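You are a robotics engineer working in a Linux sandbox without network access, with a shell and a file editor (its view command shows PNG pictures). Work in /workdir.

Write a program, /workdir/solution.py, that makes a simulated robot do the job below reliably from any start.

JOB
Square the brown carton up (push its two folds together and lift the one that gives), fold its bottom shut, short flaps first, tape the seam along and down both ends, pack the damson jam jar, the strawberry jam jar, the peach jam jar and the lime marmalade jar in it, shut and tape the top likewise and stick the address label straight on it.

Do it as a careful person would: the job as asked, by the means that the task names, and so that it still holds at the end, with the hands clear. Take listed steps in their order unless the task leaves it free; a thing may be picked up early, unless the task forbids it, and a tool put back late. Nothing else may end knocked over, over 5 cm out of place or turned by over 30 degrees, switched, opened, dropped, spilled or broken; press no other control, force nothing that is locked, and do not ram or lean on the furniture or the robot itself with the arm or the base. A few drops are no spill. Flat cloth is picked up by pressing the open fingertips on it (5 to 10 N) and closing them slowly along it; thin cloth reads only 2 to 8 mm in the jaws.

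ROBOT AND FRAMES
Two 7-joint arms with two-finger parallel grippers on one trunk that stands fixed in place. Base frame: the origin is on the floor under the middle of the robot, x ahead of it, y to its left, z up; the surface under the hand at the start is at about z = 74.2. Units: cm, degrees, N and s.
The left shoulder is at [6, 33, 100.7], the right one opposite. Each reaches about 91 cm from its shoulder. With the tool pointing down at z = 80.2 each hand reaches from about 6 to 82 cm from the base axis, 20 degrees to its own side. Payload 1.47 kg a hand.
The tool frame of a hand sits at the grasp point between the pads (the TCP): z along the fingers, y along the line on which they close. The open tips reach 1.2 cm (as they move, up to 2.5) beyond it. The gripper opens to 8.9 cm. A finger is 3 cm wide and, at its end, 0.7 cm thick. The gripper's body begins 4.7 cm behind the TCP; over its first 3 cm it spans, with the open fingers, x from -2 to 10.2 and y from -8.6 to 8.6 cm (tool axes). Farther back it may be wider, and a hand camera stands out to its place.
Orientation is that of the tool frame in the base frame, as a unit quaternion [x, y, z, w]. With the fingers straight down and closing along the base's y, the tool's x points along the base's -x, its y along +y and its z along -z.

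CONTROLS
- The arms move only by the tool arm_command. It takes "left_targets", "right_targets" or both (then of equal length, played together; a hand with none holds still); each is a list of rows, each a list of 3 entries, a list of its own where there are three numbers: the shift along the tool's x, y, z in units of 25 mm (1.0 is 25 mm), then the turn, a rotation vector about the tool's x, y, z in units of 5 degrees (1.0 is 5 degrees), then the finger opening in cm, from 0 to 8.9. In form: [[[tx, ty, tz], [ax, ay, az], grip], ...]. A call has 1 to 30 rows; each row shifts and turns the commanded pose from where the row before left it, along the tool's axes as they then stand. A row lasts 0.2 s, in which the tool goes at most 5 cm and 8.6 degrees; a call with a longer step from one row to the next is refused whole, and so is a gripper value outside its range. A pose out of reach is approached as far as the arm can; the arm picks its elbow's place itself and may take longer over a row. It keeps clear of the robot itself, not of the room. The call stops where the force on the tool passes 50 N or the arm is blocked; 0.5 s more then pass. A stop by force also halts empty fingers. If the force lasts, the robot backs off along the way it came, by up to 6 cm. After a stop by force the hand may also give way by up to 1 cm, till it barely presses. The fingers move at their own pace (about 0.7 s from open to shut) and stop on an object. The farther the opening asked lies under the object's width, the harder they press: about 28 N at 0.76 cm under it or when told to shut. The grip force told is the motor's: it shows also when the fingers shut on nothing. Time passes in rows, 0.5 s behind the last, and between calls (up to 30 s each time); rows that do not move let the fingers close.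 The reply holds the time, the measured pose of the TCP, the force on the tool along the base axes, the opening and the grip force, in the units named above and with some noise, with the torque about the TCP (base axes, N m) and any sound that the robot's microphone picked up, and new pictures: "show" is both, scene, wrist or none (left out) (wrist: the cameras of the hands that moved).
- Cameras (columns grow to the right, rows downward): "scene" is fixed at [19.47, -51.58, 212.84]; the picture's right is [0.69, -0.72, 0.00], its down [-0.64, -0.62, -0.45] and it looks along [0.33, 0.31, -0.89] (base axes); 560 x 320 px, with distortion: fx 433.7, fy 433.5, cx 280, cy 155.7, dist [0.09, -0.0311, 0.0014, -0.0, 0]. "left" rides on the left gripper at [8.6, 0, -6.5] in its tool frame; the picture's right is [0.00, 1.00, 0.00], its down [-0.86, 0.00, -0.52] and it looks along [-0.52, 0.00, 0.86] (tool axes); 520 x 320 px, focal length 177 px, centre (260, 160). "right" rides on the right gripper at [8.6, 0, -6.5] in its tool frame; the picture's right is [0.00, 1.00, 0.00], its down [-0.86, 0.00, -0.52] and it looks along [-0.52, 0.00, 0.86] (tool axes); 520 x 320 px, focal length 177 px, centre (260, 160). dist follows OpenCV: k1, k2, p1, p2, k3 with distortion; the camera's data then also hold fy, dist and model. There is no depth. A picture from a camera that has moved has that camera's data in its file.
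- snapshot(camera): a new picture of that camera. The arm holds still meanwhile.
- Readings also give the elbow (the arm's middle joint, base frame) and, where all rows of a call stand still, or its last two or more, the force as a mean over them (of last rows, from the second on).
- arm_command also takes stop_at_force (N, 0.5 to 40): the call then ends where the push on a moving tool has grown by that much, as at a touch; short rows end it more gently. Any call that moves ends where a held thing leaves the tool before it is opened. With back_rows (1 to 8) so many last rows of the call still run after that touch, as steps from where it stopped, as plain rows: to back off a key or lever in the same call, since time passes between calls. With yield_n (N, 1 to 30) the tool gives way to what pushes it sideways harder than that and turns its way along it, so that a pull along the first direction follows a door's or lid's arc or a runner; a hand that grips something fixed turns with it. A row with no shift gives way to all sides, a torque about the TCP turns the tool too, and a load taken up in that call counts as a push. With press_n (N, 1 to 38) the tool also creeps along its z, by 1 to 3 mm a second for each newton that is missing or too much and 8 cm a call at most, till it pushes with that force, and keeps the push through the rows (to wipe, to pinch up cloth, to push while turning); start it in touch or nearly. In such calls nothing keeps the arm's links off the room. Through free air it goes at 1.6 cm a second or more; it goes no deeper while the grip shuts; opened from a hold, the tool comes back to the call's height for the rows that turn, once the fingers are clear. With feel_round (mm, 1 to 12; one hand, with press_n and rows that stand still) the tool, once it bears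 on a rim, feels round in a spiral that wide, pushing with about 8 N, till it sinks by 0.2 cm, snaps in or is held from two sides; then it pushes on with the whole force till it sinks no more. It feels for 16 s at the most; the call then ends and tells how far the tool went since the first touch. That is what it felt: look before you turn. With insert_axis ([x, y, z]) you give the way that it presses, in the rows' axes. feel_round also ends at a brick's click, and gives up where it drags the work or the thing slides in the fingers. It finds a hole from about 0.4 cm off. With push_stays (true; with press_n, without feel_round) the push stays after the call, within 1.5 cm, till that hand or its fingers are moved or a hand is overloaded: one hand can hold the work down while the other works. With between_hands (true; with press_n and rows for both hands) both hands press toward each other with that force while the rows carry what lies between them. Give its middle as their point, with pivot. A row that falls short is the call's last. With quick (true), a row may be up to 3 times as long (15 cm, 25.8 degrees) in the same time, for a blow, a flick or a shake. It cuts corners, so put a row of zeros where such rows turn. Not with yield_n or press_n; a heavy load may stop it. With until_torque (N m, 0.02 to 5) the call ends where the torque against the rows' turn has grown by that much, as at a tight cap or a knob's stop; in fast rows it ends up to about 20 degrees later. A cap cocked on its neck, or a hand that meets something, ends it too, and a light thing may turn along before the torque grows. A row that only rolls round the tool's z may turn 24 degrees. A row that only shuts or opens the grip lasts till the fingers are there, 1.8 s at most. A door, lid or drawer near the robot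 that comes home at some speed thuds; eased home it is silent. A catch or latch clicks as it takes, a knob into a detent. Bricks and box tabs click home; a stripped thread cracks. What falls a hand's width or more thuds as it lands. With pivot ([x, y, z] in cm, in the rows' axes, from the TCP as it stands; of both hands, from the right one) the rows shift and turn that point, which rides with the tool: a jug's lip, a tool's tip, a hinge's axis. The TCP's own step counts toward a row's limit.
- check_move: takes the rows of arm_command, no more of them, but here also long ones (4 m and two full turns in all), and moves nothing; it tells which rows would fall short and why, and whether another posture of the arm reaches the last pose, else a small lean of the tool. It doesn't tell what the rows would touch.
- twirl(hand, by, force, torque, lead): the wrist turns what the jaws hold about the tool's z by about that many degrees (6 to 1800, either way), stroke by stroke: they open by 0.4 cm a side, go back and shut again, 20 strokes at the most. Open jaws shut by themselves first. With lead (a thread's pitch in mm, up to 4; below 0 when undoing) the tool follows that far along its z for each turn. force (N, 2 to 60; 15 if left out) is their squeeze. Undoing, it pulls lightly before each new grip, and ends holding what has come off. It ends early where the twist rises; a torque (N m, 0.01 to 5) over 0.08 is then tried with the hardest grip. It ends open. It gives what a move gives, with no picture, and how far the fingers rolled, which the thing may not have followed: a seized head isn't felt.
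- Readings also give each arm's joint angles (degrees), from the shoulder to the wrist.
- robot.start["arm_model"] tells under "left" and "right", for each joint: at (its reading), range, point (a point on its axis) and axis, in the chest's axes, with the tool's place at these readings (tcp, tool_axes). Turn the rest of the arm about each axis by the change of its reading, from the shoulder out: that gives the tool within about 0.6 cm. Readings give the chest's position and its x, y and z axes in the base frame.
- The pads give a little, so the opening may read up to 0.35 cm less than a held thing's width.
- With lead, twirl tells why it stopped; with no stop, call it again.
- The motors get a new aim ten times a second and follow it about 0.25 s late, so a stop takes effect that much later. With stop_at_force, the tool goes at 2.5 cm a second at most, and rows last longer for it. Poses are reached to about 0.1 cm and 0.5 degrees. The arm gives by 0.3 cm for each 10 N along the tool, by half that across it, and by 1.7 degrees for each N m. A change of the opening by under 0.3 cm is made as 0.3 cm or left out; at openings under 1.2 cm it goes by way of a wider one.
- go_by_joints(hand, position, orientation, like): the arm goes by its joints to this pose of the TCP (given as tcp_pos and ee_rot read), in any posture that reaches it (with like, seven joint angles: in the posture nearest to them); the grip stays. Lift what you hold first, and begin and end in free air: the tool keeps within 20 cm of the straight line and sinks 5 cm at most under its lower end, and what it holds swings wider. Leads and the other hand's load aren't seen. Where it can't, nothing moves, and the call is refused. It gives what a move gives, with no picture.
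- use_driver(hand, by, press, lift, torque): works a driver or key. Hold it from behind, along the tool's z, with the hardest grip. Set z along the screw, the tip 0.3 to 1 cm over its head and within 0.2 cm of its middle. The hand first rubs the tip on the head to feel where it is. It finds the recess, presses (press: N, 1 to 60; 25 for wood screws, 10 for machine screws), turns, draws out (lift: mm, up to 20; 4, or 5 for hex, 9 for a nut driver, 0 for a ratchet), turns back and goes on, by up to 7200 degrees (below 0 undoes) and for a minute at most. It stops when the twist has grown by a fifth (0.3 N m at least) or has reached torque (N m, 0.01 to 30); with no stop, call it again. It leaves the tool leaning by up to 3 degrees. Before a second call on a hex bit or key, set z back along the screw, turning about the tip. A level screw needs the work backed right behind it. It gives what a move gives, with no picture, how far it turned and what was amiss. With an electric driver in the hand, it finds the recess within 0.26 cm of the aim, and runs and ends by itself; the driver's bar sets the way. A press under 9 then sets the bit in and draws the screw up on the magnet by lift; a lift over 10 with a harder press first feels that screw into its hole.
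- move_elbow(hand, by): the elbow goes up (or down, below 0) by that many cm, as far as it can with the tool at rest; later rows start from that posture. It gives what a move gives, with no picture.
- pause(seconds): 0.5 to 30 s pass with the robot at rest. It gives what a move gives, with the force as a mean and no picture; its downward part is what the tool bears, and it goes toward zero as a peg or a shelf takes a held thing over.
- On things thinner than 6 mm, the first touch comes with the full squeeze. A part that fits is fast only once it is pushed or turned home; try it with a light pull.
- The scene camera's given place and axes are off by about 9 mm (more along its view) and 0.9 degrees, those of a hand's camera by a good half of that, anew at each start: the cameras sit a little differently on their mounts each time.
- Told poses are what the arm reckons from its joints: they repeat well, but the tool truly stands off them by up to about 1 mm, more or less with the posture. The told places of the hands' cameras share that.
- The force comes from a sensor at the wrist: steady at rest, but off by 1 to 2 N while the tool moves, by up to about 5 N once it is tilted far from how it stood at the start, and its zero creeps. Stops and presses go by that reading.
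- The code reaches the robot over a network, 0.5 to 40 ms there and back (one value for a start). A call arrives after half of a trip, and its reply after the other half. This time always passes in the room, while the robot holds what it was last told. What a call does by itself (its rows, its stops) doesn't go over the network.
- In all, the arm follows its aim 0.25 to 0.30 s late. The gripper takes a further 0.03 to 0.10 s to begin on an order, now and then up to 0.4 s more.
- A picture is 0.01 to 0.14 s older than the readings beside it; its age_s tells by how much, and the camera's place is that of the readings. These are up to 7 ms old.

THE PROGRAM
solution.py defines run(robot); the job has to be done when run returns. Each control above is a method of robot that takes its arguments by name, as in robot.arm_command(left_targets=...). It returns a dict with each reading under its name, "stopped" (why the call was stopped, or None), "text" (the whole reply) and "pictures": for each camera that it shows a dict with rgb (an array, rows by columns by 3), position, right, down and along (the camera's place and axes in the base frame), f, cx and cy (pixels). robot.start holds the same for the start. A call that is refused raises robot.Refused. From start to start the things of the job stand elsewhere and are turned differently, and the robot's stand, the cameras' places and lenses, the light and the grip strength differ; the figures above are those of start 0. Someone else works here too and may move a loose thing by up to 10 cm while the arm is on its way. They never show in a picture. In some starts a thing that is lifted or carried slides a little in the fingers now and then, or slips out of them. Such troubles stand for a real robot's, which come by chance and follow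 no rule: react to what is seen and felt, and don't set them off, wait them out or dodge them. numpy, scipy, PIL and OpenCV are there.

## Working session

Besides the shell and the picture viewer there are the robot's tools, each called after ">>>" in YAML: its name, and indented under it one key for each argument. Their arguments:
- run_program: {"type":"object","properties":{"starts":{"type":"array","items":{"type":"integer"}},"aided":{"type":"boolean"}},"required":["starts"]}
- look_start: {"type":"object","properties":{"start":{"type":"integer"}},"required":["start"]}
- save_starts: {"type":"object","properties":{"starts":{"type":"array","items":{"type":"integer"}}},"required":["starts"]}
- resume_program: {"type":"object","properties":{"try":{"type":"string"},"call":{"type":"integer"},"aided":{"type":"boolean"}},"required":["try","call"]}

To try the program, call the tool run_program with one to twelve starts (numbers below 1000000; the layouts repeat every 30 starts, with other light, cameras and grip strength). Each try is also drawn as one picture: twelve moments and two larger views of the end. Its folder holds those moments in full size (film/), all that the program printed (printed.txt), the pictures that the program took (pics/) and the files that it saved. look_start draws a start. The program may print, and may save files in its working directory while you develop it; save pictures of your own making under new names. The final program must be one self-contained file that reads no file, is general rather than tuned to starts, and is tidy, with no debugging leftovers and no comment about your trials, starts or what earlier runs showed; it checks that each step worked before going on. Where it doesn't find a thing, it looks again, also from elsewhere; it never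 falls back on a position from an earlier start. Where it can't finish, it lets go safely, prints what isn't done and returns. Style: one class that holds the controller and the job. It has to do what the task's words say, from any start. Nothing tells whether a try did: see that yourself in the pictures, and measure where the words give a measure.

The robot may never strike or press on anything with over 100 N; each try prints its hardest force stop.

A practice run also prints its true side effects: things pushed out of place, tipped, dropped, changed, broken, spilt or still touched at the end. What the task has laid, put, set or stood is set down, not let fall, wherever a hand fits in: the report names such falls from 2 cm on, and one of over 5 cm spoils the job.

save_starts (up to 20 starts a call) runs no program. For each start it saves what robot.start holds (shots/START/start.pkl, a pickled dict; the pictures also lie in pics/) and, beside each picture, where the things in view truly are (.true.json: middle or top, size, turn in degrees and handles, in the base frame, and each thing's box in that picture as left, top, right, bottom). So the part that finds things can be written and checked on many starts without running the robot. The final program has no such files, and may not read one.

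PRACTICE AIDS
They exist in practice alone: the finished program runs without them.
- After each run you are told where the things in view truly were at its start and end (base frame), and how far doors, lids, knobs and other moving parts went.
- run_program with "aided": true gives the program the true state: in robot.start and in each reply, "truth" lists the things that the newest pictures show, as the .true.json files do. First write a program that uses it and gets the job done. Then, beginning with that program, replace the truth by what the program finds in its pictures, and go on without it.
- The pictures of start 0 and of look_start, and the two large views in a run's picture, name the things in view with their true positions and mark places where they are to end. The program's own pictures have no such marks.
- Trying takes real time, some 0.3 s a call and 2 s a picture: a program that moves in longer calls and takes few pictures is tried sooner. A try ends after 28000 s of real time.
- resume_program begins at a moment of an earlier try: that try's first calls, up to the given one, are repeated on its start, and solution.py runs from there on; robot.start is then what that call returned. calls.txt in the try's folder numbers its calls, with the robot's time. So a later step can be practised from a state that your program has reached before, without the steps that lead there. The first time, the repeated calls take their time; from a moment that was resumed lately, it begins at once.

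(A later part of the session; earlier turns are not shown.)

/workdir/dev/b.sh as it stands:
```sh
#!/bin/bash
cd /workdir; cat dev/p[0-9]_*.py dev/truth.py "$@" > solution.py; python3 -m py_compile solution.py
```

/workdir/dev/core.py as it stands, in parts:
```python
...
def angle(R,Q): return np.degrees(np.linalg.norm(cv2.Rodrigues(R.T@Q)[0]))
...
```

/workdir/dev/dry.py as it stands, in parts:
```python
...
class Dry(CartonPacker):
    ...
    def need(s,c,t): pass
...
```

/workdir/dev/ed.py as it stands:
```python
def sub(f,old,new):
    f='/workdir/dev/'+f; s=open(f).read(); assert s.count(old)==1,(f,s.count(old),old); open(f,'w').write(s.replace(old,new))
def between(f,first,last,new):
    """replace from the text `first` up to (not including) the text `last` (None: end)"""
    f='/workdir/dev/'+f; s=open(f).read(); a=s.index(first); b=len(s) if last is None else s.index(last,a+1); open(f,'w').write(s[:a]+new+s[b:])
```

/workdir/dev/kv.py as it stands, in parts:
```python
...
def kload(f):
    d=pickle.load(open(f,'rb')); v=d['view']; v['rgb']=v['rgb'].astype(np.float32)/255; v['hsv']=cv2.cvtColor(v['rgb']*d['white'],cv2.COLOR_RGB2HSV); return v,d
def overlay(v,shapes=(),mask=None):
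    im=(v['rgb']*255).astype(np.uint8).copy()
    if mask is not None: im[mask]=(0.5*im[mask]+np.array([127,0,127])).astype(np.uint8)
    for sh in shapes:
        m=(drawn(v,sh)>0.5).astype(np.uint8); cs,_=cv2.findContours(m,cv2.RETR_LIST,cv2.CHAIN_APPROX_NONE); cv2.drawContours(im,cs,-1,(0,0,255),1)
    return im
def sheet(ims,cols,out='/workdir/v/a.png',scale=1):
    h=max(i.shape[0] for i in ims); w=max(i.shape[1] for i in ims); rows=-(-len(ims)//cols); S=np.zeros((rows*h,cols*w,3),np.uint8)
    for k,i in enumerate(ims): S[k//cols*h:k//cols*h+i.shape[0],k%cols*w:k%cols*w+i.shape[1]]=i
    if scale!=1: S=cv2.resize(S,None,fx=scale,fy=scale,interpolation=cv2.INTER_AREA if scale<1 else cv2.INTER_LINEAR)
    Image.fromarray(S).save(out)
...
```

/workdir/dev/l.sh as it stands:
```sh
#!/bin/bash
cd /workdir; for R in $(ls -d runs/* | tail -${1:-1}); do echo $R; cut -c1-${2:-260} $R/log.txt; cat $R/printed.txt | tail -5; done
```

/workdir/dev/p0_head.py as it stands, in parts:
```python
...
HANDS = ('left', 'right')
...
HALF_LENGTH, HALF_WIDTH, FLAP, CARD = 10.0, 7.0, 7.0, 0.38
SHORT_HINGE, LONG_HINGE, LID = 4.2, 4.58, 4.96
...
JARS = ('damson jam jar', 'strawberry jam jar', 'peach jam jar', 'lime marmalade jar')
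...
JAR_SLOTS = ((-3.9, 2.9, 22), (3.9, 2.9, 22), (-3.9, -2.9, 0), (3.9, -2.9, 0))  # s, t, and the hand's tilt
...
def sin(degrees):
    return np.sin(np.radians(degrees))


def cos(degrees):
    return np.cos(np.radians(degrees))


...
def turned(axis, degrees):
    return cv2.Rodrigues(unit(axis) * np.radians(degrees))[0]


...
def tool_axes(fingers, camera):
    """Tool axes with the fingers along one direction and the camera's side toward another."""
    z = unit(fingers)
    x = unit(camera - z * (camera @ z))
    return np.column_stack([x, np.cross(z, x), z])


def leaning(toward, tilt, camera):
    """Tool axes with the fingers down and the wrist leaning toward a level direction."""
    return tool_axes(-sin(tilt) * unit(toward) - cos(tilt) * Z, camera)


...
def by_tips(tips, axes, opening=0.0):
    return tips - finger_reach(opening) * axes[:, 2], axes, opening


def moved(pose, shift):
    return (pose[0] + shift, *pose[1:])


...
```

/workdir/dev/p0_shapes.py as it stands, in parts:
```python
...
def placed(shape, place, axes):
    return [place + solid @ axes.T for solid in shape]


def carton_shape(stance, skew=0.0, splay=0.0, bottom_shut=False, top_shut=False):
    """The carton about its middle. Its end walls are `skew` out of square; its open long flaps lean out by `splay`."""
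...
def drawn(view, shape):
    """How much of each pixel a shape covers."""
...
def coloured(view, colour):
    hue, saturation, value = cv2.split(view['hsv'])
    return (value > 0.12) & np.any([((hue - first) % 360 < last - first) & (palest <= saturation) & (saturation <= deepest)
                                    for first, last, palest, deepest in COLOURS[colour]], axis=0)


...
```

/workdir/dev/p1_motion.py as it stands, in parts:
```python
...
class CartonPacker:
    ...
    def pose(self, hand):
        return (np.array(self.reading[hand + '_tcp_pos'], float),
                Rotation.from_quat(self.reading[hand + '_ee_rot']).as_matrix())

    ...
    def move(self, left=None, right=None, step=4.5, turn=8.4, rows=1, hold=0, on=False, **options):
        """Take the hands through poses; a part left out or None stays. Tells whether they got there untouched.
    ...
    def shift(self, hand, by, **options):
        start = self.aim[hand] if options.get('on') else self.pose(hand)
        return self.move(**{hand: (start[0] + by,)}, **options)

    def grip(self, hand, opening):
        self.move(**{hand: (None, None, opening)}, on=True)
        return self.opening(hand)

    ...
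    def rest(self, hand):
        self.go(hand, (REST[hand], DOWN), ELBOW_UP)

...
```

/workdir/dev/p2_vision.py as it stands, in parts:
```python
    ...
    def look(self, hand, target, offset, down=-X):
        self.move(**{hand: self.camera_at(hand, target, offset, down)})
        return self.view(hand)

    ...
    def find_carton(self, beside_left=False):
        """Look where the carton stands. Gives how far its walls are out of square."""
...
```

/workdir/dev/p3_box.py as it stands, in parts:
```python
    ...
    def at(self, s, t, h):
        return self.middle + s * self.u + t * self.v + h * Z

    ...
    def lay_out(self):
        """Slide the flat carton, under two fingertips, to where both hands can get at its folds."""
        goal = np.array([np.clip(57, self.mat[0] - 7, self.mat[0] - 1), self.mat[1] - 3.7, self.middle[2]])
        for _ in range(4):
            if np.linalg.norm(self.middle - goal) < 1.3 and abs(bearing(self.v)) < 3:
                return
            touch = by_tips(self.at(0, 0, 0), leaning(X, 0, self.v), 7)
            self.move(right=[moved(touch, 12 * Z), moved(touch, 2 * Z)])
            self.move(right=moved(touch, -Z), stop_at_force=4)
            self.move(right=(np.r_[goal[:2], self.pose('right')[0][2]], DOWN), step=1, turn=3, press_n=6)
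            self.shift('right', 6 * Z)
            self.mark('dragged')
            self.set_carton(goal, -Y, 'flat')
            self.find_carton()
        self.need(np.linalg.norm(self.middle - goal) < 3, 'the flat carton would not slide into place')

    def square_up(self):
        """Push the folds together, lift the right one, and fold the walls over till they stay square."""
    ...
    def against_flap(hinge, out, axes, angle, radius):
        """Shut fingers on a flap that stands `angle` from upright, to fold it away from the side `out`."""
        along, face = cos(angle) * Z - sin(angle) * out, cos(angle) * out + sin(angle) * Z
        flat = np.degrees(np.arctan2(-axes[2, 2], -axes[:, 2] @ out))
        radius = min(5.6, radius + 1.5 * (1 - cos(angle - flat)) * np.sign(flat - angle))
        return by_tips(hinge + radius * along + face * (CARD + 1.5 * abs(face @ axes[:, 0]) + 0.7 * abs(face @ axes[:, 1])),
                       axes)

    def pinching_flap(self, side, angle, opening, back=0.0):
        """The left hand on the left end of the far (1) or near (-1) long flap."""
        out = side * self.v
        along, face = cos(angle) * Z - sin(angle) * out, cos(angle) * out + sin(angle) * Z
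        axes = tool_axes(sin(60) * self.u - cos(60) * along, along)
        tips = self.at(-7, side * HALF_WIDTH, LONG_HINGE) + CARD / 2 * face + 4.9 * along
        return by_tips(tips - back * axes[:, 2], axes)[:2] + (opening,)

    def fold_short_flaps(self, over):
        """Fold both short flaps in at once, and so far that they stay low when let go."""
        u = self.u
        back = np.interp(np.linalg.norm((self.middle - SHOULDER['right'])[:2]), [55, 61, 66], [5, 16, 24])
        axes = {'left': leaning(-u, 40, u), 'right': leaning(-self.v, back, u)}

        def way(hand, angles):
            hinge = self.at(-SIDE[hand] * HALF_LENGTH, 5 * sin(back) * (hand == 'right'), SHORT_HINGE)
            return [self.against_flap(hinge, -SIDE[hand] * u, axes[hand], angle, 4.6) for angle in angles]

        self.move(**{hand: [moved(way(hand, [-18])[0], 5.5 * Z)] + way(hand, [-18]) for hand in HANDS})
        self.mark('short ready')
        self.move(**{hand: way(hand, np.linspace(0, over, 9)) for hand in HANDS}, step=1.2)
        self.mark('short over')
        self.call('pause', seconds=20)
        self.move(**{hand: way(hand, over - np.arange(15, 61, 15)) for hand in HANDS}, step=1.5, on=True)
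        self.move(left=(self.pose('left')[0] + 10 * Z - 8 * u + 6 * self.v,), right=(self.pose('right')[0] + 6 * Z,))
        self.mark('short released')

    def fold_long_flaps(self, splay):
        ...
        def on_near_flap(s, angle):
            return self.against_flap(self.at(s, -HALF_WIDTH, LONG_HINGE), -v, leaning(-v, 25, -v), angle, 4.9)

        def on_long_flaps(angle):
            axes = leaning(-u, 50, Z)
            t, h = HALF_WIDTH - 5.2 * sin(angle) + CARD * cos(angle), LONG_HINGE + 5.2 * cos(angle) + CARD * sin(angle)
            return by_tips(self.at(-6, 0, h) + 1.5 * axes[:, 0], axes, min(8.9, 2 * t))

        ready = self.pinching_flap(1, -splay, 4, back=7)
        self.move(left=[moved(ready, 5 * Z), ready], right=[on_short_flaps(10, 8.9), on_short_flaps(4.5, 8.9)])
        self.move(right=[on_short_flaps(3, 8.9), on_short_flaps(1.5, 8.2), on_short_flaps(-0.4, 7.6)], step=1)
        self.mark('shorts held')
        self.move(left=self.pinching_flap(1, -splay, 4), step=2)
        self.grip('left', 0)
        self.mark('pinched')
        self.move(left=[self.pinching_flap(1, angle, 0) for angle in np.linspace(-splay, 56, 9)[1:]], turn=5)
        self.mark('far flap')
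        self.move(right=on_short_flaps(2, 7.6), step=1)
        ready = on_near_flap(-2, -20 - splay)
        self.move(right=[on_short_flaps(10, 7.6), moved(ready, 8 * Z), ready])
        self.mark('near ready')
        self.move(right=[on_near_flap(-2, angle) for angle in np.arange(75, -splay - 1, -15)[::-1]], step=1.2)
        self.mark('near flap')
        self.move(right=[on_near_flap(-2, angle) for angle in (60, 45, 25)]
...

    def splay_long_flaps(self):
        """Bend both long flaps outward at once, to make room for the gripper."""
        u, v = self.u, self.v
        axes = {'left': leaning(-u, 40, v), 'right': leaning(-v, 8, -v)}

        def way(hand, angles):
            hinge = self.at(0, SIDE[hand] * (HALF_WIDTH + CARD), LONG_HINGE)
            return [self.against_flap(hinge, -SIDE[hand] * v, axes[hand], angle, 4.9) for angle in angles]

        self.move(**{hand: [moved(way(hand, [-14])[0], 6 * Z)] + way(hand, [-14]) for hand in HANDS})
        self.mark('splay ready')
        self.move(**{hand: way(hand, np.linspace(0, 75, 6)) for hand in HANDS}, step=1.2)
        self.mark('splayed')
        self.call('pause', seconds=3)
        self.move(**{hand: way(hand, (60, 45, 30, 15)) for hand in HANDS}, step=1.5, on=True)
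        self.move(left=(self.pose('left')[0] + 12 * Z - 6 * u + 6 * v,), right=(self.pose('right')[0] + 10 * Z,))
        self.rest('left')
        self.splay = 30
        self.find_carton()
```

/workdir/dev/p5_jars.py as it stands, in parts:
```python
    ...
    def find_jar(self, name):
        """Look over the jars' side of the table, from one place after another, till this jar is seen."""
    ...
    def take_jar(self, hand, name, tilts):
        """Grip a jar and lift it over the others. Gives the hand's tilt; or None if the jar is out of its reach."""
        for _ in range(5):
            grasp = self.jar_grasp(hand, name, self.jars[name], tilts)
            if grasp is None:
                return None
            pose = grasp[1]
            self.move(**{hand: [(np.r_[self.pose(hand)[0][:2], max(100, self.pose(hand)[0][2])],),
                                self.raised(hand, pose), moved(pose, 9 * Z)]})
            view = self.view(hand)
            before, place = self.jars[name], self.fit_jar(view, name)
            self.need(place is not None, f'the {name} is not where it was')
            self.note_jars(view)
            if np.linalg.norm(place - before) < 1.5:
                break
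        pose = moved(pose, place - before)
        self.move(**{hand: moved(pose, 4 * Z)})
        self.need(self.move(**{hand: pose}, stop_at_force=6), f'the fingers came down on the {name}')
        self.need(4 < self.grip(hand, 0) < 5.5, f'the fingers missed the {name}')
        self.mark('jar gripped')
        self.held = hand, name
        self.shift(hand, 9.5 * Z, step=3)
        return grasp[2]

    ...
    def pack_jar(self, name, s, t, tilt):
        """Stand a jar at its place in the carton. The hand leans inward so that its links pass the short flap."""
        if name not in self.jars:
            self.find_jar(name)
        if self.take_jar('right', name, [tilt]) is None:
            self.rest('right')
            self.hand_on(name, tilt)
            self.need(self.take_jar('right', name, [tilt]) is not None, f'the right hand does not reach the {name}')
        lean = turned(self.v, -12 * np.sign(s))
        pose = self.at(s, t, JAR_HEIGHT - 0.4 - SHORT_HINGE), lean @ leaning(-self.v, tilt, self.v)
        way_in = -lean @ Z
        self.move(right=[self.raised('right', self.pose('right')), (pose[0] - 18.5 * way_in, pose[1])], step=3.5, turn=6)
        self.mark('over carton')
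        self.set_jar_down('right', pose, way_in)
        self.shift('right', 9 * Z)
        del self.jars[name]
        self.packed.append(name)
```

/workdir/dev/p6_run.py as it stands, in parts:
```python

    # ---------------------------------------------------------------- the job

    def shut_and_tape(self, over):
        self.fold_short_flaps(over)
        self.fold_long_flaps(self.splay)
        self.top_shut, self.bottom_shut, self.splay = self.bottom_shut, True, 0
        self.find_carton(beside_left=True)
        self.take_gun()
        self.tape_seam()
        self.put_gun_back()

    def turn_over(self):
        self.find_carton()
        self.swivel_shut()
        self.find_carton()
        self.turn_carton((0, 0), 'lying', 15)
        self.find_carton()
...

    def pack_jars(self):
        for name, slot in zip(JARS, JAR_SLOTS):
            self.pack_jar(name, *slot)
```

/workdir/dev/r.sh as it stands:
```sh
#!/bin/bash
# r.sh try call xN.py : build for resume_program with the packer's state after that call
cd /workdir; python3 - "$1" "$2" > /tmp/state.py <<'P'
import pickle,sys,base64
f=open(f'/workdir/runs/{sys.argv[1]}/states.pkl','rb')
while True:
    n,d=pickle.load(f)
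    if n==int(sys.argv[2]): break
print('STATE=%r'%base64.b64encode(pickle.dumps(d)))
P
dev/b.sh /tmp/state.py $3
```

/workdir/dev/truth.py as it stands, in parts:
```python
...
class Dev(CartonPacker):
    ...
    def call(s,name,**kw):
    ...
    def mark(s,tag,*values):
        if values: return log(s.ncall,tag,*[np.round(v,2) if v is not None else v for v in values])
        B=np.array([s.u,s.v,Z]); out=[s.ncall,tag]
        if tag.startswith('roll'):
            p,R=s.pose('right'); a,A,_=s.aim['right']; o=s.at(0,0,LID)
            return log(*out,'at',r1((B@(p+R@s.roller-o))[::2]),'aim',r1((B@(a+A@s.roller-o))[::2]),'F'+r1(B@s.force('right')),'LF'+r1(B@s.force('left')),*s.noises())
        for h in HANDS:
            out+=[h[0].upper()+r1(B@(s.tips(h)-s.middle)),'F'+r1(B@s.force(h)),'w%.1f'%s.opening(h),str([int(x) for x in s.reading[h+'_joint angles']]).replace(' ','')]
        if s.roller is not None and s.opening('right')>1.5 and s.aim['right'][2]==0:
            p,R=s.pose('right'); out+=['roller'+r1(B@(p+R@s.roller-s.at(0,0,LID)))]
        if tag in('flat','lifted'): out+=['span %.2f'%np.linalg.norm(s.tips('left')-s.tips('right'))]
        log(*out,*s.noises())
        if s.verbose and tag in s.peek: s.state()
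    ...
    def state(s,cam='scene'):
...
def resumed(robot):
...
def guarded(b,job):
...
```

View /workdir/v/a.png

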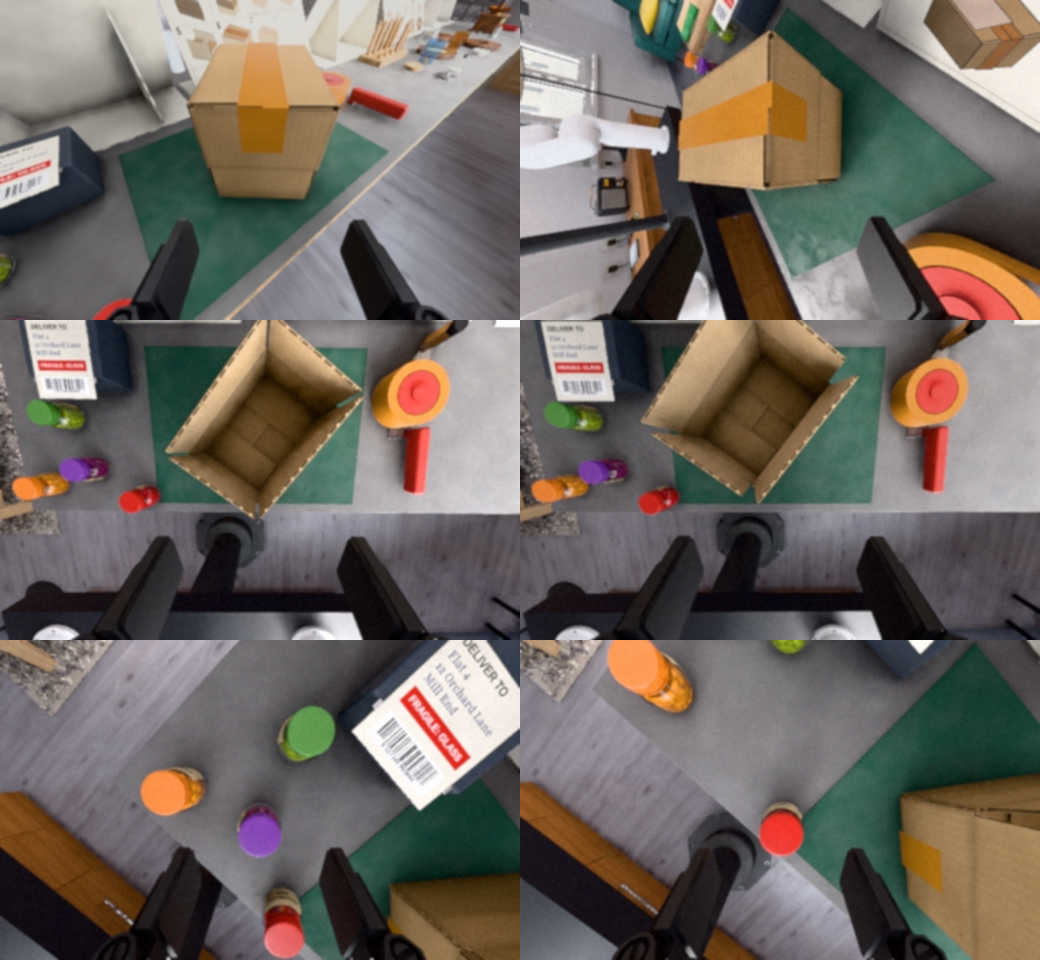

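```bash
cd /workdir && python3 - <<'E'
exec(open('dev/ed.py').read())
between('p3_box.py','    def splay_long_flaps',None,'''    def splay_long_flaps(self):
        """Bend both long flaps outward at once, to make room for the gripper."""
        def on_near_flap(angle):
            hinge = self.at(0, -HALF_WIDTH - CARD, LONG_HINGE)
            return self.against_flap(hinge, self.v, leaning(-self.v, 8, -self.v), angle, 4.9)

        def bend(angles, **options):
            self.move(left=[self.pinching_flap(-0.9 * angle, 0) for angle in angles],
                      right=[on_near_flap(angle) for angle in angles], step=1.3, turn=5, **options)

        ready = self.pinching_flap(0, 4, back=7)
        self.move(left=[moved(ready, 5 * Z), ready], right=[moved(on_near_flap(-14), 6 * Z), on_near_flap(-14)])
        self.pinch_far_flap(0)
        bend(np.linspace(0, 72, 7))
        self.mark('splayed')
        self.call('pause', seconds=6)
        bend((55, 40, 25), on=True)
        self.splay = 22
        self.grip('left', 3)
        clear = self.pinching_flap(-self.splay, 3, back=7)
        self.move(left=[clear, moved(clear, 12 * Z)], right=[on_near_flap(5), moved(on_near_flap(5), 10 * Z)])
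        self.rest('left')
''')
sub('p3_box.py','''    def pinching_flap(self, side, angle, opening, back=0.0):
        """The left hand on the left end of the far (1) or near (-1) long flap."""
        out = side * self.v
        along, face = cos(angle) * Z - sin(angle) * out, cos(angle) * out + sin(angle) * Z
''','''    def pinching_flap(self, angle, opening, back=0.0):
        """The left hand on the left end of the far long flap, which leans in by an angle."""
        along, face = cos(angle) * Z - sin(angle) * self.v, cos(angle) * self.v + sin(angle) * Z
''')
sub('p3_box.py',"self.at(-7, side * HALF_WIDTH, LONG_HINGE)","self.at(-7, HALF_WIDTH, LONG_HINGE)")
sub('p3_box.py','''    def fold_short_flaps''','''    def pinch_far_flap(self, angle):
        self.move(left=self.pinching_flap(angle, 4), step=2)
        self.need(0.2 < self.grip('left', 0) < 0.7, 'the left hand missed the far flap')
        self.mark('pinched')

    def fold_short_flaps''')
sub('p3_box.py','''        self.move(left=self.pinching_flap(1, -splay, 4), step=2)
        self.grip('left', 0)
        self.mark('pinched')
''','''        self.pinch_far_flap(-splay)
''')
s=open('dev/p3_box.py').read().replace('pinching_flap(1, ','pinching_flap('); open('dev/p3_box.py','w').write(s)
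between('p6_run.py','    def pack_jars',None,'''    def pack_jars(self):
        for name, slot in zip(JARS, JAR_SLOTS):
            self.attempt(self.pack_jar, name, *slot)

    def withdraw(self):
        """Take the hands that carry nothing up and away."""
        for hand in HANDS:
            if not self.held or self.held[0] != hand:
                self.shift(hand, max(0, 100 - self.pose(hand)[0][2]) * Z)
                self.grip(hand, 8.9)
                self.rest(hand)

    def attempt(self, step, *arguments, tries=4):
        for left in range(tries - 1, -1, -1):
            try:
                return step(*arguments)
            except Trouble as trouble:
                self.mark('TROUBLE ' + str(trouble))
                if not left:
                    raise
                self.withdraw()
''')
sub('p5_jars.py',"        if name not in self.jars:\n            self.find_jar(name)\n","        self.find_carton()\n        if name not in self.jars:\n            self.find_jar(name)\n")
sub('p5_jars.py',"        self.held = hand, name\n","        self.held = hand, name\n        del self.jars[name]\n")
sub('p5_jars.py',"        del self.jars[name]\n        self.packed","        self.packed")
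sub('truth.py',"if s.roller is not None and s.opening","if s.held==('right','tape gun') and s.roller is not None and s.opening")
E
cat > dev/x2.py <<'E'
def inspect(b):
    b.look('left',b.at(-10,0,3),-16*b.u+10*Z,-b.u); b.rest('left'); b.look('right',b.at(10,0,3),12*b.u+14*Z-6*b.v,-b.v); b.rest('right')
def run(robot):
    b=resumed(robot); b.peek=('short over','short released','shut','cut','splayed','jar down','shorts held')
    def job():
        b.splay_long_flaps(); b.state(); b.pack_jars(); b.find_carton(); b.shut_and_tape(106); inspect(b); b.find_carton()
    guarded(b,job)
E
dev/r.sh 054_start0 239 dev/x2.py
```

```text
(no output)
```

>>> resume_program:
  try: "054_start0"
  call: 239
  aided: true

```text
start 0: the program ran to its end; ended at 443 s after 4 calls; force stops 0; side effects: none; picture: runs/055_start0/film.png
truly, at the start (base frame, cm): brown carton middle [60.0, -11.0, 74.4], turned -90.0 degrees; damson jam jar middle [53.1, 16.0, 77.1], turned -117.0 degrees; brown carton inside top [56.0, -11.0, 81.5], turned -90.0 degrees; strawberry jam jar middle [47.0, 5.7, 77.2], turned 133.0 degrees; peach jam jar middle [49.5, 25.4, 77.1], turned 138.0 degrees; lime marmalade jar middle [63.3, 19.9, 77.1], turned 174.0 degrees; address label middle [71.0, 13.0, 81.5], turned -90.0 degrees; brown carton left bottom flap middle [52.3, -8.0, 75.0], turned to 0.0 degrees (shut 90.0, open 0.0); brown carton front bottom flap middle [51.9, -11.0, 74.4], turned to 0.0 degrees (shut 90.0, open 0.0); brown carton back bottom flap middle [51.9, -25.0, 75.3], turned to 0.0 degrees (shut 90.0, open 0.0); brown carton left wall middle [60.0, -8.0, 75.0], turned to 2.0 degrees (shut 90.0, open 0.0); brown carton back wall middle [60.0, -25.0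, 75.3], turned to 178.0 degrees (shut 90.0, open 0.0); brown carton left top flap middle [67.7, -8.0, 75.0], turned to 0.0 degrees (shut 90.0, open 0.0); brown carton front top flap middle [68.1, -11.0, 74.4], turned to 0.0 degrees (shut 90.0, open 0.0); brown carton back top flap middle [68.1, -25.0, 75.3], turned to 0.0 degrees (shut 90.0, open 0.0)
truly, at the end (base frame, cm): brown carton middle [67.1, -16.6, 78.9], turned -44.0 degrees; damson jam jar middle [53.1, 16.0, 77.1], turned -117.0 degrees; brown carton inside top [62.1, -21.8, 75.0], turned -44.0 degrees; strawberry jam jar middle [47.0, 5.7, 77.2], turned 133.0 degrees; peach jam jar middle [49.5, 25.4, 77.1], turned 138.0 degrees; lime marmalade jar middle [63.3, 19.9, 77.1], turned 174.0 degrees; address label middle [71.0, 13.0, 81.5], turned -90.0 degrees; brown carton back top flap middle [57.4, -27.3, 87.1], turned to 0.2 degrees (shut 90.0, open 0.0); brown carton left top flap middle [55.0, -15.0, 86.7], turned to 1.5 degrees (shut 90.0, open 0.0); brown carton front top flap middle [67.1, -16.6, 87.1], turned to -0.0 degrees (shut 90.0, open 0.0); brown carton back wall middle [57.4, -27.3, 78.9], turned to 91.9 degrees (shut 90.0, open 0.0); brown carton left wall middle [54.9, -14.9, 78.9], turned to 88.1 degrees (shut 90.0, open 0.0); brown carton right top flap middle [69.6, -29.0, 86.7], turned to -0.0 degrees (shut 90.0, open 0.0); brown carton back bottom flap middle [59.9, -24.7, 74.4], turned to 90.0 degrees (shut 90.0, open 0.0); brown carton left bottom flap middle [57.6, -17.3, 74.8], turned to 89.8 degrees (shut 90.0, open 0.0); brown carton right wall middle [69.6, -29.1, 78.9], turned to 88.1 degrees (shut 90.0, open 0.0)
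truly, parts that move: brown carton left bottom flap turns from 90 (shut) to 0 (open) degrees: 0 at the start, 0 to 105.5 on the way, 89.8 at the end; brown carton front bottom flap turns from 90 (shut) to 0 (open) degrees: 0 at the start, -0.1 to 90.3 on the way, 90.1 at the end; brown carton back bottom flap turns from 90 (shut) to 0 (open) degrees: 0 at the start, -0.2 to 90.3 on the way, 90 at the end; brown carton left wall turns from 90 (shut) to 0 (open) degrees: 2 at the start, 2 to 135 on the way, 88.1 at the end; brown carton back wall turns from 90 (shut) to 0 (open) degrees: 178 at the start, 45 to 178 on the way, 91.9 at the end; brown carton left top flap turns from 90 (shut) to 0 (open) degrees: 0 at the start, 0 to 1.5 on the way, 1.5 at the end; brown carton front top flap turns from 90 (shut) to 0 (open) degrees: 0 at the start, -0.8 to 1 on the way, -0 at the end; brown carton back top flap turns from 90 (shut) to 0 (open) degrees: 0 at the start, -0.3 to 3 on the way, 0.2 at the end
```

```bash
cd /workdir && dev/l.sh 1 200 | grep -vE "fit [a-z]|label fit|gun fit| roll " | sed -E 's/ \[[-0-9,]+\]//g' | cut -c1-190
```

```text
runs/055_start0
GAVE UP Trouble('the left hand missed the far flap')
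      bat=0.2 lt=1.5 ft=-0.0 baw=91.9 lw=88.1 rt=-0.0 babo=90.0 lbo=89.8 rw=88.1 | bc[4.0,6.4,-0.3] baw[3.1,-8.1,-0.3] lw[-6.6,0.1,-0.3] rw[13.7,-1.8,-0.3] -44.0
```

```bash
cd /workdir && sed -i 's/b.splay_long_flaps(); b.state()/b.find_carton(); b.swivel(); b.splay_long_flaps(); b.state()/' dev/x2.py && dev/r.sh 054_start0 239 dev/x2.py; cat > dev/s.sh <<'E'
#!/bin/bash
# short log of the last n runs
cd /workdir; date; dev/l.sh ${1:-1} 400 | grep -vE "fit [a-z]|label fit|gun fit| roll |calibrated" | sed -E 's/ \[[-0-9,]+\]//g' | cut -c1-${2:-170}
E
chmod +x dev/s.sh
```

```text
(no output)
```

>>> resume_program:
  try: "054_start0"
  call: 239
  aided: true

```text
start 0: the program ran to its end; ended at 455 s after 13 calls; force stops 0; side effects: none; picture: runs/056_start0/film.png
truly, at the start (base frame, cm): brown carton middle [60.0, -11.0, 74.4], turned -90.0 degrees; damson jam jar middle [53.1, 16.0, 77.1], turned -117.0 degrees; brown carton inside top [56.0, -11.0, 81.5], turned -90.0 degrees; strawberry jam jar middle [47.0, 5.7, 77.2], turned 133.0 degrees; peach jam jar middle [49.5, 25.4, 77.1], turned 138.0 degrees; lime marmalade jar middle [63.3, 19.9, 77.1], turned 174.0 degrees; address label middle [71.0, 13.0, 81.5], turned -90.0 degrees; brown carton left bottom flap middle [52.3, -8.0, 75.0], turned to 0.0 degrees (shut 90.0, open 0.0); brown carton front bottom flap middle [51.9, -11.0, 74.4], turned to 0.0 degrees (shut 90.0, open 0.0); brown carton back bottom flap middle [51.9, -25.0, 75.3], turned to 0.0 degrees (shut 90.0, open 0.0); brown carton left wall middle [60.0, -8.0, 75.0], turned to 2.0 degrees (shut 90.0, open 0.0); brown carton back wall middle [60.0, -25.0, 75.3], turned to 178.0 degrees (shut 90.0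, open 0.0); brown carton left top flap middle [67.7, -8.0, 75.0], turned to 0.0 degrees (shut 90.0, open 0.0); brown carton front top flap middle [68.1, -11.0, 74.4], turned to 0.0 degrees (shut 90.0, open 0.0); brown carton back top flap middle [68.1, -25.0, 75.3], turned to 0.0 degrees (shut 90.0, open 0.0)
truly, at the end (base frame, cm): brown carton middle [67.1, -16.7, 78.9], turned -43.0 degrees; damson jam jar middle [53.1, 16.0, 77.1], turned -117.0 degrees; strawberry jam jar middle [47.0, 5.7, 77.2], turned 133.0 degrees; peach jam jar middle [49.5, 25.4, 77.1], turned 138.0 degrees; lime marmalade jar middle [63.3, 19.9, 77.1], turned 174.0 degrees; address label middle [71.0, 13.0, 81.5], turned -90.0 degrees; brown carton back top flap middle [57.5, -27.5, 87.1], turned to -0.3 degrees (shut 90.0, open 0.0); brown carton left top flap middle [55.0, -15.2, 86.7], turned to 1.5 degrees (shut 90.0, open 0.0); brown carton front top flap middle [67.1, -16.7, 87.1], turned to -0.0 degrees (shut 90.0, open 0.0); brown carton back wall middle [57.5, -27.4, 78.9], turned to 91.9 degrees (shut 90.0, open 0.0); brown carton left wall middle [54.9, -15.1, 78.9], turned to 88.1 degrees (shut 90.0, open 0.0); brown carton right top flap middle [69.7, -29.1, 86.7], turned to -0.0 degrees (shut 90.0, open 0.0); brown carton right wall middle [69.7, -29.1, 78.9], turned to 88.1 degrees (shut 90.0, open 0.0); brown carton right bottom flap middle [67.0, -26.7, 74.8], turned to 89.8 degrees (shut 90.0, open 0.0); label feeder middle [73.6, 13.0, 77.7], turned -90.0 degrees; red tape gun middle [63.8, -48.2, 76.9], turned 4.0 degrees
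truly, parts that move: brown carton left bottom flap turns from 90 (shut) to 0 (open) degrees: 0 at the start, 0 to 89.8 on the way, 89.8 at the end; brown carton front bottom flap turns from 90 (shut) to 0 (open) degrees: 0 at the start, 0 to 90.1 on the way, 90.1 at the end; brown carton back bottom flap turns from 90 (shut) to 0 (open) degrees: 0 at the start, 0 to 90 on the way, 90 at the end; brown carton left wall turns from 90 (shut) to 0 (open) degrees: 2 at the start, 2 to 88.1 on the way, 88.1 at the end; brown carton back wall turns from 90 (shut) to 0 (open) degrees: 178 at the start, 91.9 to 178 on the way, 91.9 at the end; brown carton left top flap turns from 90 (shut) to 0 (open) degrees: 0 at the start, 0 to 1.6 on the way, 1.5 at the end; brown carton front top flap turns from 90 (shut) to 0 (open) degrees: 0 at the start, 0 to 0 on the way, -0 at the end; brown carton back top flap turns from 90 (shut) to 0 (open) degrees: 0 at the start, -0.3 to 0.2 on the way, -0.3 at the end
```

```bash
cd /workdir && dev/s.sh
```

```text
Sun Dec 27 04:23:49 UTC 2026
runs/056_start0
241 carton fit [ 59.85 -19.13 -38.95  -0.83  -0.47] 0.93
      true [60.0,-19.1,78.9] -38.6 wall 88.1
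243 pinched L[-51.6,29.1,30.4] F[0.0,0.1,0.0] w0.0 R[-0.1,-7.1,7.5] F[-0.2,0.1,0.3] w0.4
248 carton fit [ 59.92 -19.2  -39.09  -1.14  -0.47] 0.94
      true [60.0,-19.2,78.9] -38.6 wall 88.1
GAVE UP Trouble('the left hand missed the far flap')
      bat=-0.3 lt=1.5 ft=-0.0 baw=91.9 lw=88.1 rt=-0.0 babo=90.0 lbo=89.8 fbo=90.1 | bc[4.0,6.5,-0.3] baw[3.3,-7.9,-0.3] lw[-6.5,0.0,-0.3] -43.0
```

```bash
cd /workdir && python3 - <<'E'
exec(open('dev/ed.py').read())
between('p3_box.py','    def pinching_flap','    def fold_short_flaps','''    def pinching_flap(self, angle, opening, back=0.0, s=-7, slant=60):
        """The left hand on the far long flap, which leans in by an angle; the fingers slant toward its right end."""
        along, face = cos(angle) * Z - sin(angle) * self.v, cos(angle) * self.v + sin(angle) * Z
        axes = tool_axes(sin(slant) * self.u - cos(slant) * along, along)
        tips = self.at(s, HALF_WIDTH, LONG_HINGE) + CARD / 2 * face + 4.9 * along
        return by_tips(tips - back * axes[:, 2], axes)[:2] + (opening,)

    def pinch_far_flap(self, pose):
        self.move(left=pose, step=2)
        self.need(0.2 < self.grip('left', 0) < 0.7, 'the left hand missed the far flap')
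        self.mark('pinched')

''')
sub('p3_box.py',"self.pinch_far_flap(-splay)","self.pinch_far_flap(self.pinching_flap(-splay, 4))")
between('p3_box.py','        def bend(angles',None,'''        def on_far_flap(angle, opening, back=0.0):
            return self.pinching_flap(-0.9 * angle, opening, back, s=-4, slant=40)

        def bend(angles, **options):
            self.move(left=[on_far_flap(angle, 0) for angle in angles], right=[on_near_flap(angle) for angle in angles],
                      step=1.3, turn=5, **options)

        self.move(left=[on_far_flap(0, 4, 12), on_far_flap(0, 4, 5)],
                  right=[moved(on_near_flap(-14), 6 * Z), on_near_flap(-14)])
        self.pinch_far_flap(on_far_flap(0, 4))
        bend(np.linspace(0, 72, 7))
        self.mark('splayed')
        self.call('pause', seconds=6)
        bend((55, 40, 25), on=True)
        self.splay = 22
        self.grip('left', 3)
        self.move(left=[on_far_flap(25, 3, 5), on_far_flap(25, 3, 14)],
                  right=[on_near_flap(5), moved(on_near_flap(5), 10 * Z)])
        self.rest('left')
''')
E
sed -i 's/b.find_carton(); b.swivel(); b.splay/b.splay/' dev/x2.py && dev/r.sh 054_start0 239 dev/x2.py
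```

```text
(no output)
```

>>> resume_program:
  try: "054_start0"
  call: 239
  aided: true

```text
start 0: the program ran to its end; ended at 623 s after 118 calls; force stops 0; side effects: none; picture: runs/057_start0/film.png
truly, at the start (base frame, cm): brown carton middle [60.0, -11.0, 74.4], turned -90.0 degrees; damson jam jar middle [53.1, 16.0, 77.1], turned -117.0 degrees; brown carton inside top [56.0, -11.0, 81.5], turned -90.0 degrees; strawberry jam jar middle [47.0, 5.7, 77.2], turned 133.0 degrees; peach jam jar middle [49.5, 25.4, 77.1], turned 138.0 degrees; lime marmalade jar middle [63.3, 19.9, 77.1], turned 174.0 degrees; address label middle [71.0, 13.0, 81.5], turned -90.0 degrees; brown carton left bottom flap middle [52.3, -8.0, 75.0], turned to 0.0 degrees (shut 90.0, open 0.0); brown carton front bottom flap middle [51.9, -11.0, 74.4], turned to 0.0 degrees (shut 90.0, open 0.0); brown carton back bottom flap middle [51.9, -25.0, 75.3], turned to 0.0 degrees (shut 90.0, open 0.0); brown carton left wall middle [60.0, -8.0, 75.0], turned to 2.0 degrees (shut 90.0, open 0.0); brown carton back wall middle [60.0, -25.0, 75.3], turned to 178.0 degrees (shut 90.0, open 0.0); brown carton left top flap middle [67.7, -8.0, 75.0], turned to 0.0 degrees (shut 90.0, open 0.0); brown carton front top flap middle [68.1, -11.0, 74.4], turned to 0.0 degrees (shut 90.0, open 0.0); brown carton back top flap middle [68.1, -25.0, 75.3], turned to 0.0 degrees (shut 90.0, open 0.0)
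truly, at the end (base frame, cm): brown carton middle [64.3, -13.5, 78.9], turned -39.0 degrees; damson jam jar middle [57.7, -13.7, 78.0], turned -120.0 degrees; brown carton inside top [59.8, -19.0, 75.0], turned -39.0 degrees; strawberry jam jar middle [66.4, -20.5, 78.0], turned 138.0 degrees; peach jam jar middle [53.8, -18.7, 78.0], turned 135.0 degrees; lime marmalade jar middle [60.9, -24.4, 78.6], turned -157.0 degrees; address label middle [71.0, 13.0, 81.5], turned -90.0 degrees; brown carton back top flap middle [54.3, -26.4, 86.4], turned to -34.9 degrees (shut 90.0, open 0.0); brown carton left top flap middle [51.9, -12.7, 86.7], turned to -1.4 degrees (shut 90.0, open 0.0); brown carton right top flap middle [67.9, -25.6, 86.7], turned to -0.8 degrees (shut 90.0, open 0.0); brown carton front top flap middle [65.4, -12.1, 86.6], turned to -28.7 degrees (shut 90.0, open 0.0); brown carton back wall middle [55.5, -24.9, 78.9], turned to 91.9 degrees (shut 90.0, open 0.0); brown carton left wall middle [52.0, -12.7, 78.9], turned to 88.1 degrees (shut 90.0, open 0.0); brown carton right wall middle [67.8, -25.6, 78.9], turned to 88.1 degrees (shut 90.0, open 0.0); brown carton back bottom flap middle [57.8, -22.1, 74.4], turned to 89.9 degrees (shut 90.0, open 0.0); brown carton left bottom flap middle [54.9, -14.9, 74.7], turned to 89.7 degrees (shut 90.0, open 0.0)
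truly, parts that move: brown carton left bottom flap turns from 90 (shut) to 0 (open) degrees: 0 at the start, 0 to 89.8 on the way, 89.7 at the end; brown carton front bottom flap turns from 90 (shut) to 0 (open) degrees: 0 at the start, 0 to 90.1 on the way, 90 at the end; brown carton back bottom flap turns from 90 (shut) to 0 (open) degrees: 0 at the start, 0 to 90 on the way, 89.9 at the end; brown carton left wall turns from 90 (shut) to 0 (open) degrees: 2 at the start, 2 to 88.1 on the way, 88.1 at the end; brown carton back wall turns from 90 (shut) to 0 (open) degrees: 178 at the start, 91.9 to 178 on the way, 91.9 at the end; brown carton left top flap turns from 90 (shut) to 0 (open) degrees: 0 at the start, -3.7 to 0 on the way, -1.4 at the end; brown carton front top flap turns from 90 (shut) to 0 (open) degrees: 0 at the start, -65.5 to 0.1 on the way, -28.7 at the end; brown carton back top flap turns from 90 (shut) to 0 (open) degrees: 0 at the start, -62.8 to 0.2 on the way, -34.9 at the end
```

```bash
cd /workdir && dev/s.sh
```

```text
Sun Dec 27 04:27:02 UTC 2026
runs/057_start0
242 pinched L[-4.0,7.3,9.4] F[-0.0,0.4,0.0] w0.4 R[-0.1,-4.3,9.6] F[-0.1,-0.5,0.2] w0.0
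243 splayed L[-4.1,11.1,6.6] F[-0.8,-4.1,0.8] w0.4 R[0.1,-11.7,7.4] F[-0.4,3.2,3.3] w0.0
      bat=-62.5 ft=-65.3 baw=91.9 lt=-0.0 rt=-0.0 lw=88.1 fbo=90.1 babo=90.0 lbo=89.7 | bc[-0.2,6.8,0.0] baw[0.2,-7.6,-0.3] lw[-10.2,-0.4,-0.1] -39.0
      bat=-35.0 lt=-0.0 rt=-0.0 ft=-28.6 baw=91.9 lw=88.1 rw=88.1 babo=89.9 lbo=89.7 | bc[-0.1,7.1,-0.3] baw[0.4,-7.2,-0.2] lw[-10.1,-0.0,-0.2] rw[10.3,-0.1,-0.2] -39.0
252 carton fit [ 59.77 -19.46 -41.43  -5.66   6.1 ] 0.89
      true [60.0,-19.2,79.0] -38.8 wall 88.1
257 jar gripped L[-53.0,27.2,30.4] F[-0.2,0.2,0.2] w3.0 R[-28.4,23.1,-1.8] F[0.4,-0.3,0.2] w4.9
259 over carton L[-53.0,27.2,30.4] F[-0.2,0.2,0.2] w3.0 R[-0.5,3.9,17.5] F[0.6,0.2,-1.3] w4.2
261 jar down L[-53.0,27.2,30.4] F[-0.3,0.4,0.2] w3.0 R[-4.1,3.8,0.4] F[0.4,-0.0,-1.3] w4.2
      lw=88.1 lbo=89.7 fbo=90.0 lt=-0.0 ft=-28.6 baw=91.9 rbo=89.7 bat=-35.0 rw=88.1 rt=-0.0 | bc[-0.5,7.6,-0.3] djj[-4.4,3.1,-0.8] lw[-10.2,-0.1,-0.2] baw[0.6,-6.7,-0.2]
267 carton fit [ 59.27 -20.21 -45.19  -7.78  -4.48] 0.82
267 carton fit [ 59.28 -20.19 -45.59  -8.51  -4.52] 0.82
267 carton fit [ 46.29  36.17 -61.54 -62.62   0.  ] 0.74
269 carton fit [ 59.29 -20.1  -44.41  -6.87  -3.6 ] 0.83
269 carton fit [ 59.31 -20.08 -44.98  -7.88  -3.4 ] 0.82
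269 carton fit [ 46.22  35.91 -60.99 -63.37  -0.  ] 0.76
271 carton fit [ 58.72 -20.62 -48.15  -7.76  -9.87] 0.81
271 carton fit [  58.88  -20.81 -120.57   17.7     5.64] 0.75
271 carton fit [ 54.6   44.15  -0.64 -95.08   0.  ] 0.75
271 carton fit [ 58.73 -20.65 -46.94  -7.73  -8.93] 0.82
273 carton fit [ 57.8  -21.6  -41.26  -1.88 -18.26] 0.85
      true [60.0,-19.2,79.0] -38.8 wall 88.1
278 jar gripped L[-52.9,30.2,30.4] F[-0.3,0.4,0.3] w3.0 R[-26.2,14.2,-1.7] F[0.0,0.6,0.4] w4.9
280 over carton L[-52.9,30.2,30.4] F[-0.2,0.2,0.2] w3.0 R[0.5,3.7,17.5] F[0.9,0.2,-1.6] w4.9
282 jar down L[-52.9,30.2,30.4] F[-0.2,0.4,0.2] w3.0 R[4.3,3.8,-0.5] F[0.2,0.3,-1.3] w4.9
      rbo=89.7 rw=88.1 baw=91.9 fbo=90.0 rt=-0.0 bat=-35.0 ft=-28.6 lbo=89.7 lw=88.1 lt=-1.0 | bc[-0.4,10.4,-0.3] djj[-5.2,5.9,-1.2] sjj[4.3,3.0,-0.8] rw[10.3,3.7,-0.2] b
288 carton fit [ 59.54 -19.87 -41.63  -3.04   2.19] 0.85
288 carton fit [  59.39  -20.15 -123.44   11.38    3.73] 0.79
288 carton fit [ 58.75 -20.88 -39.94  -5.36  -9.64] 0.79
290 carton fit [ 59.6  -19.79 -41.11  -2.38   3.01] 0.85
      true [60.0,-19.2,78.9] -38.8 wall 88.1
296 jar gripped L[-36.9,27.7,-1.9] F[-0.8,-0.0,2.9] w4.7 R[0.4,-21.2,33.6] F[0.1,-0.1,0.2] w8.9
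300 jar down L[-18.9,19.1,-1.2] F[0.1,0.5,0.1] w4.1 R[0.4,-21.1,33.6] F[0.2,-0.6,0.6] w8.9
      lw=88.1 ft=-28.6 lt=-1.0 lbo=89.7 fbo=90.0 babo=89.9 bat=-35.0 rbo=89.7 | bc[-0.5,7.9,-0.3] djj[-5.3,3.3,-1.2] sjj[4.6,0.3,-1.2] lw[-10.2,0.3,-0.3] -39.0
310 jar gripped L[-53.0,27.8,30.6] F[-0.0,0.4,0.3] w5.4 R[-19.4,19.1,-1.9] F[0.3,-0.2,0.7] w4.7
312 over carton L[-53.0,27.8,30.6] F[-0.3,0.4,0.0] w5.4 R[-0.5,-2.8,17.4] F[0.2,0.1,-0.8] w4.7
314 jar down L[-53.0,27.8,30.6] F[-0.3,0.4,0.0] w5.4 R[-4.4,-2.9,-0.7] F[0.9,0.5,-1.1] w4.7
      baw=91.9 lbo=89.7 bat=-34.9 lt=-1.6 fbo=90.0 rbo=89.7 ft=-28.7 rw=88.1 rt=-0.8 | bc[-0.5,7.9,-0.3] sjj[4.6,0.3,-1.2] pjj[-4.4,-3.0,-0.9] baw[0.4,-6.4,-0.3] rw[10.1,
320 carton fit [ 59.56 -19.39 -41.36  -3.93   6.96] 0.85
      true [59.9,-19.1,78.9] -39.2 wall 88.1
326 jar gripped L[-22.9,32.1,-2.0] F[-0.3,0.4,0.1] w4.8 R[0.8,-21.4,33.6] F[0.1,-0.4,0.5] w8.9
330 jar down L[-18.7,18.6,-1.9] F[-0.2,0.5,-0.4] w4.8 R[0.8,-21.4,33.6] F[0.0,0.1,0.3] w8.9
      lw=88.1 lt=-1.4 ft=-28.7 lbo=89.7 fbo=90.0 babo=89.9 bat=-34.9 rbo=89.7 | bc[-0.3,7.6,-0.3] djj[-5.2,3.0,-1.2] sjj[4.8,0.1,-1.2] pjj[-4.8,-3.3,-1.2] lw[-10.1,0.0,-0
340 jar gripped L[-52.8,27.3,30.6] F[-0.1,0.4,0.2] w6.0 R[-18.9,18.8,-1.9] F[0.3,-1.1,2.2] w4.6
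342 over carton L[-52.8,27.3,30.6] F[-0.3,0.5,0.1] w6.0 R[0.5,-3.0,17.4] F[0.1,0.2,-1.6] w4.6
344 jar down L[-52.8,27.3,30.6] F[-0.2,0.5,0.1] w6.0 R[4.2,-2.8,0.3] F[0.3,0.8,0.1] w4.2
      baw=91.9 rw=88.1 bat=-34.9 rbo=89.7 rt=-0.8 fbo=90.0 lbo=89.7 ft=-28.7 lt=-1.4 | bc[-0.3,7.6,-0.3] lmj[4.3,-2.7,-0.6] baw[0.6,-6.8,-0.3] rw[10.3,0.8,-0.3] None
350 carton fit [ 59.59 -19.36 -40.25  -1.99   6.62] 0.83
350 carton fit [  59.58  -19.61 -129.34    6.69    4.02] 0.78
350 carton fit [ 58.22 -23.42 -88.76  41.1   15.73] 0.58
352 carton fit [ 58.43 -20.31 -49.25  -6.52 -11.67] 0.75
352 carton fit [  58.67  -20.86 -118.04   19.69    6.26] 0.69
352 carton fit [ 58.66 -20.59 -47.71 -10.73 -10.55] 0.73
354 carton fit [ 59.42 -19.53 -43.06  -5.29   4.74] 0.8
354 carton fit [  59.21  -19.71 -132.76    6.05    0.52] 0.77
354 carton fit [53.85 47.01 -0.56 70.61  0.  ] 0.79
354 carton fit [ 58.3  -21.11 -42.    -6.07 -11.75] 0.71
356 carton fit [ 59.35 -19.6  -42.38  -4.05   4.77] 0.82
356 carton fit [  59.42  -19.74 -131.03    3.46    0.5 ] 0.79
356 carton fit [ 59.73  35.71 -10.48  87.36  13.86] 0.74
356 carton fit [ 55.54 -22.96 -45.97 -42.68 -32.36] 0.61
GAVE UP Trouble('the carton is not to be seen as it should stand')
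      bat=-34.9 lt=-1.4 rt=-0.8 ft=-28.7 baw=91.9 lw=88.1 rw=88.1 babo=89.9 lbo=89.7 | bc[-0.3,7.6,-0.3] djj[-5.2,3.0,-1.2] sjj[5.9,3.7,-1.2] pjj[-4.8,-3.3,-1.2] lmj[4.3,
```

```bash
cd /workdir && python3 - <<'E'
exec(open('/workdir/dev/kv.py').read())
ims=[]
for n in (252,267,273,350,352,354):
    v,d=kload(f'/workdir/runs/057_start0/k{n}_right.pkl')
    sh=placed(carton_shape('upright',0,30,True,False),np.array([60,-19.2,79.05]),turned(Z,-38.8))
    ims.append(overlay(v,[sh],~coloured(v,'card')&(drawn(v,sh)>0.5)))
sheet(ims,2)
E
```

```text
(no output)
```

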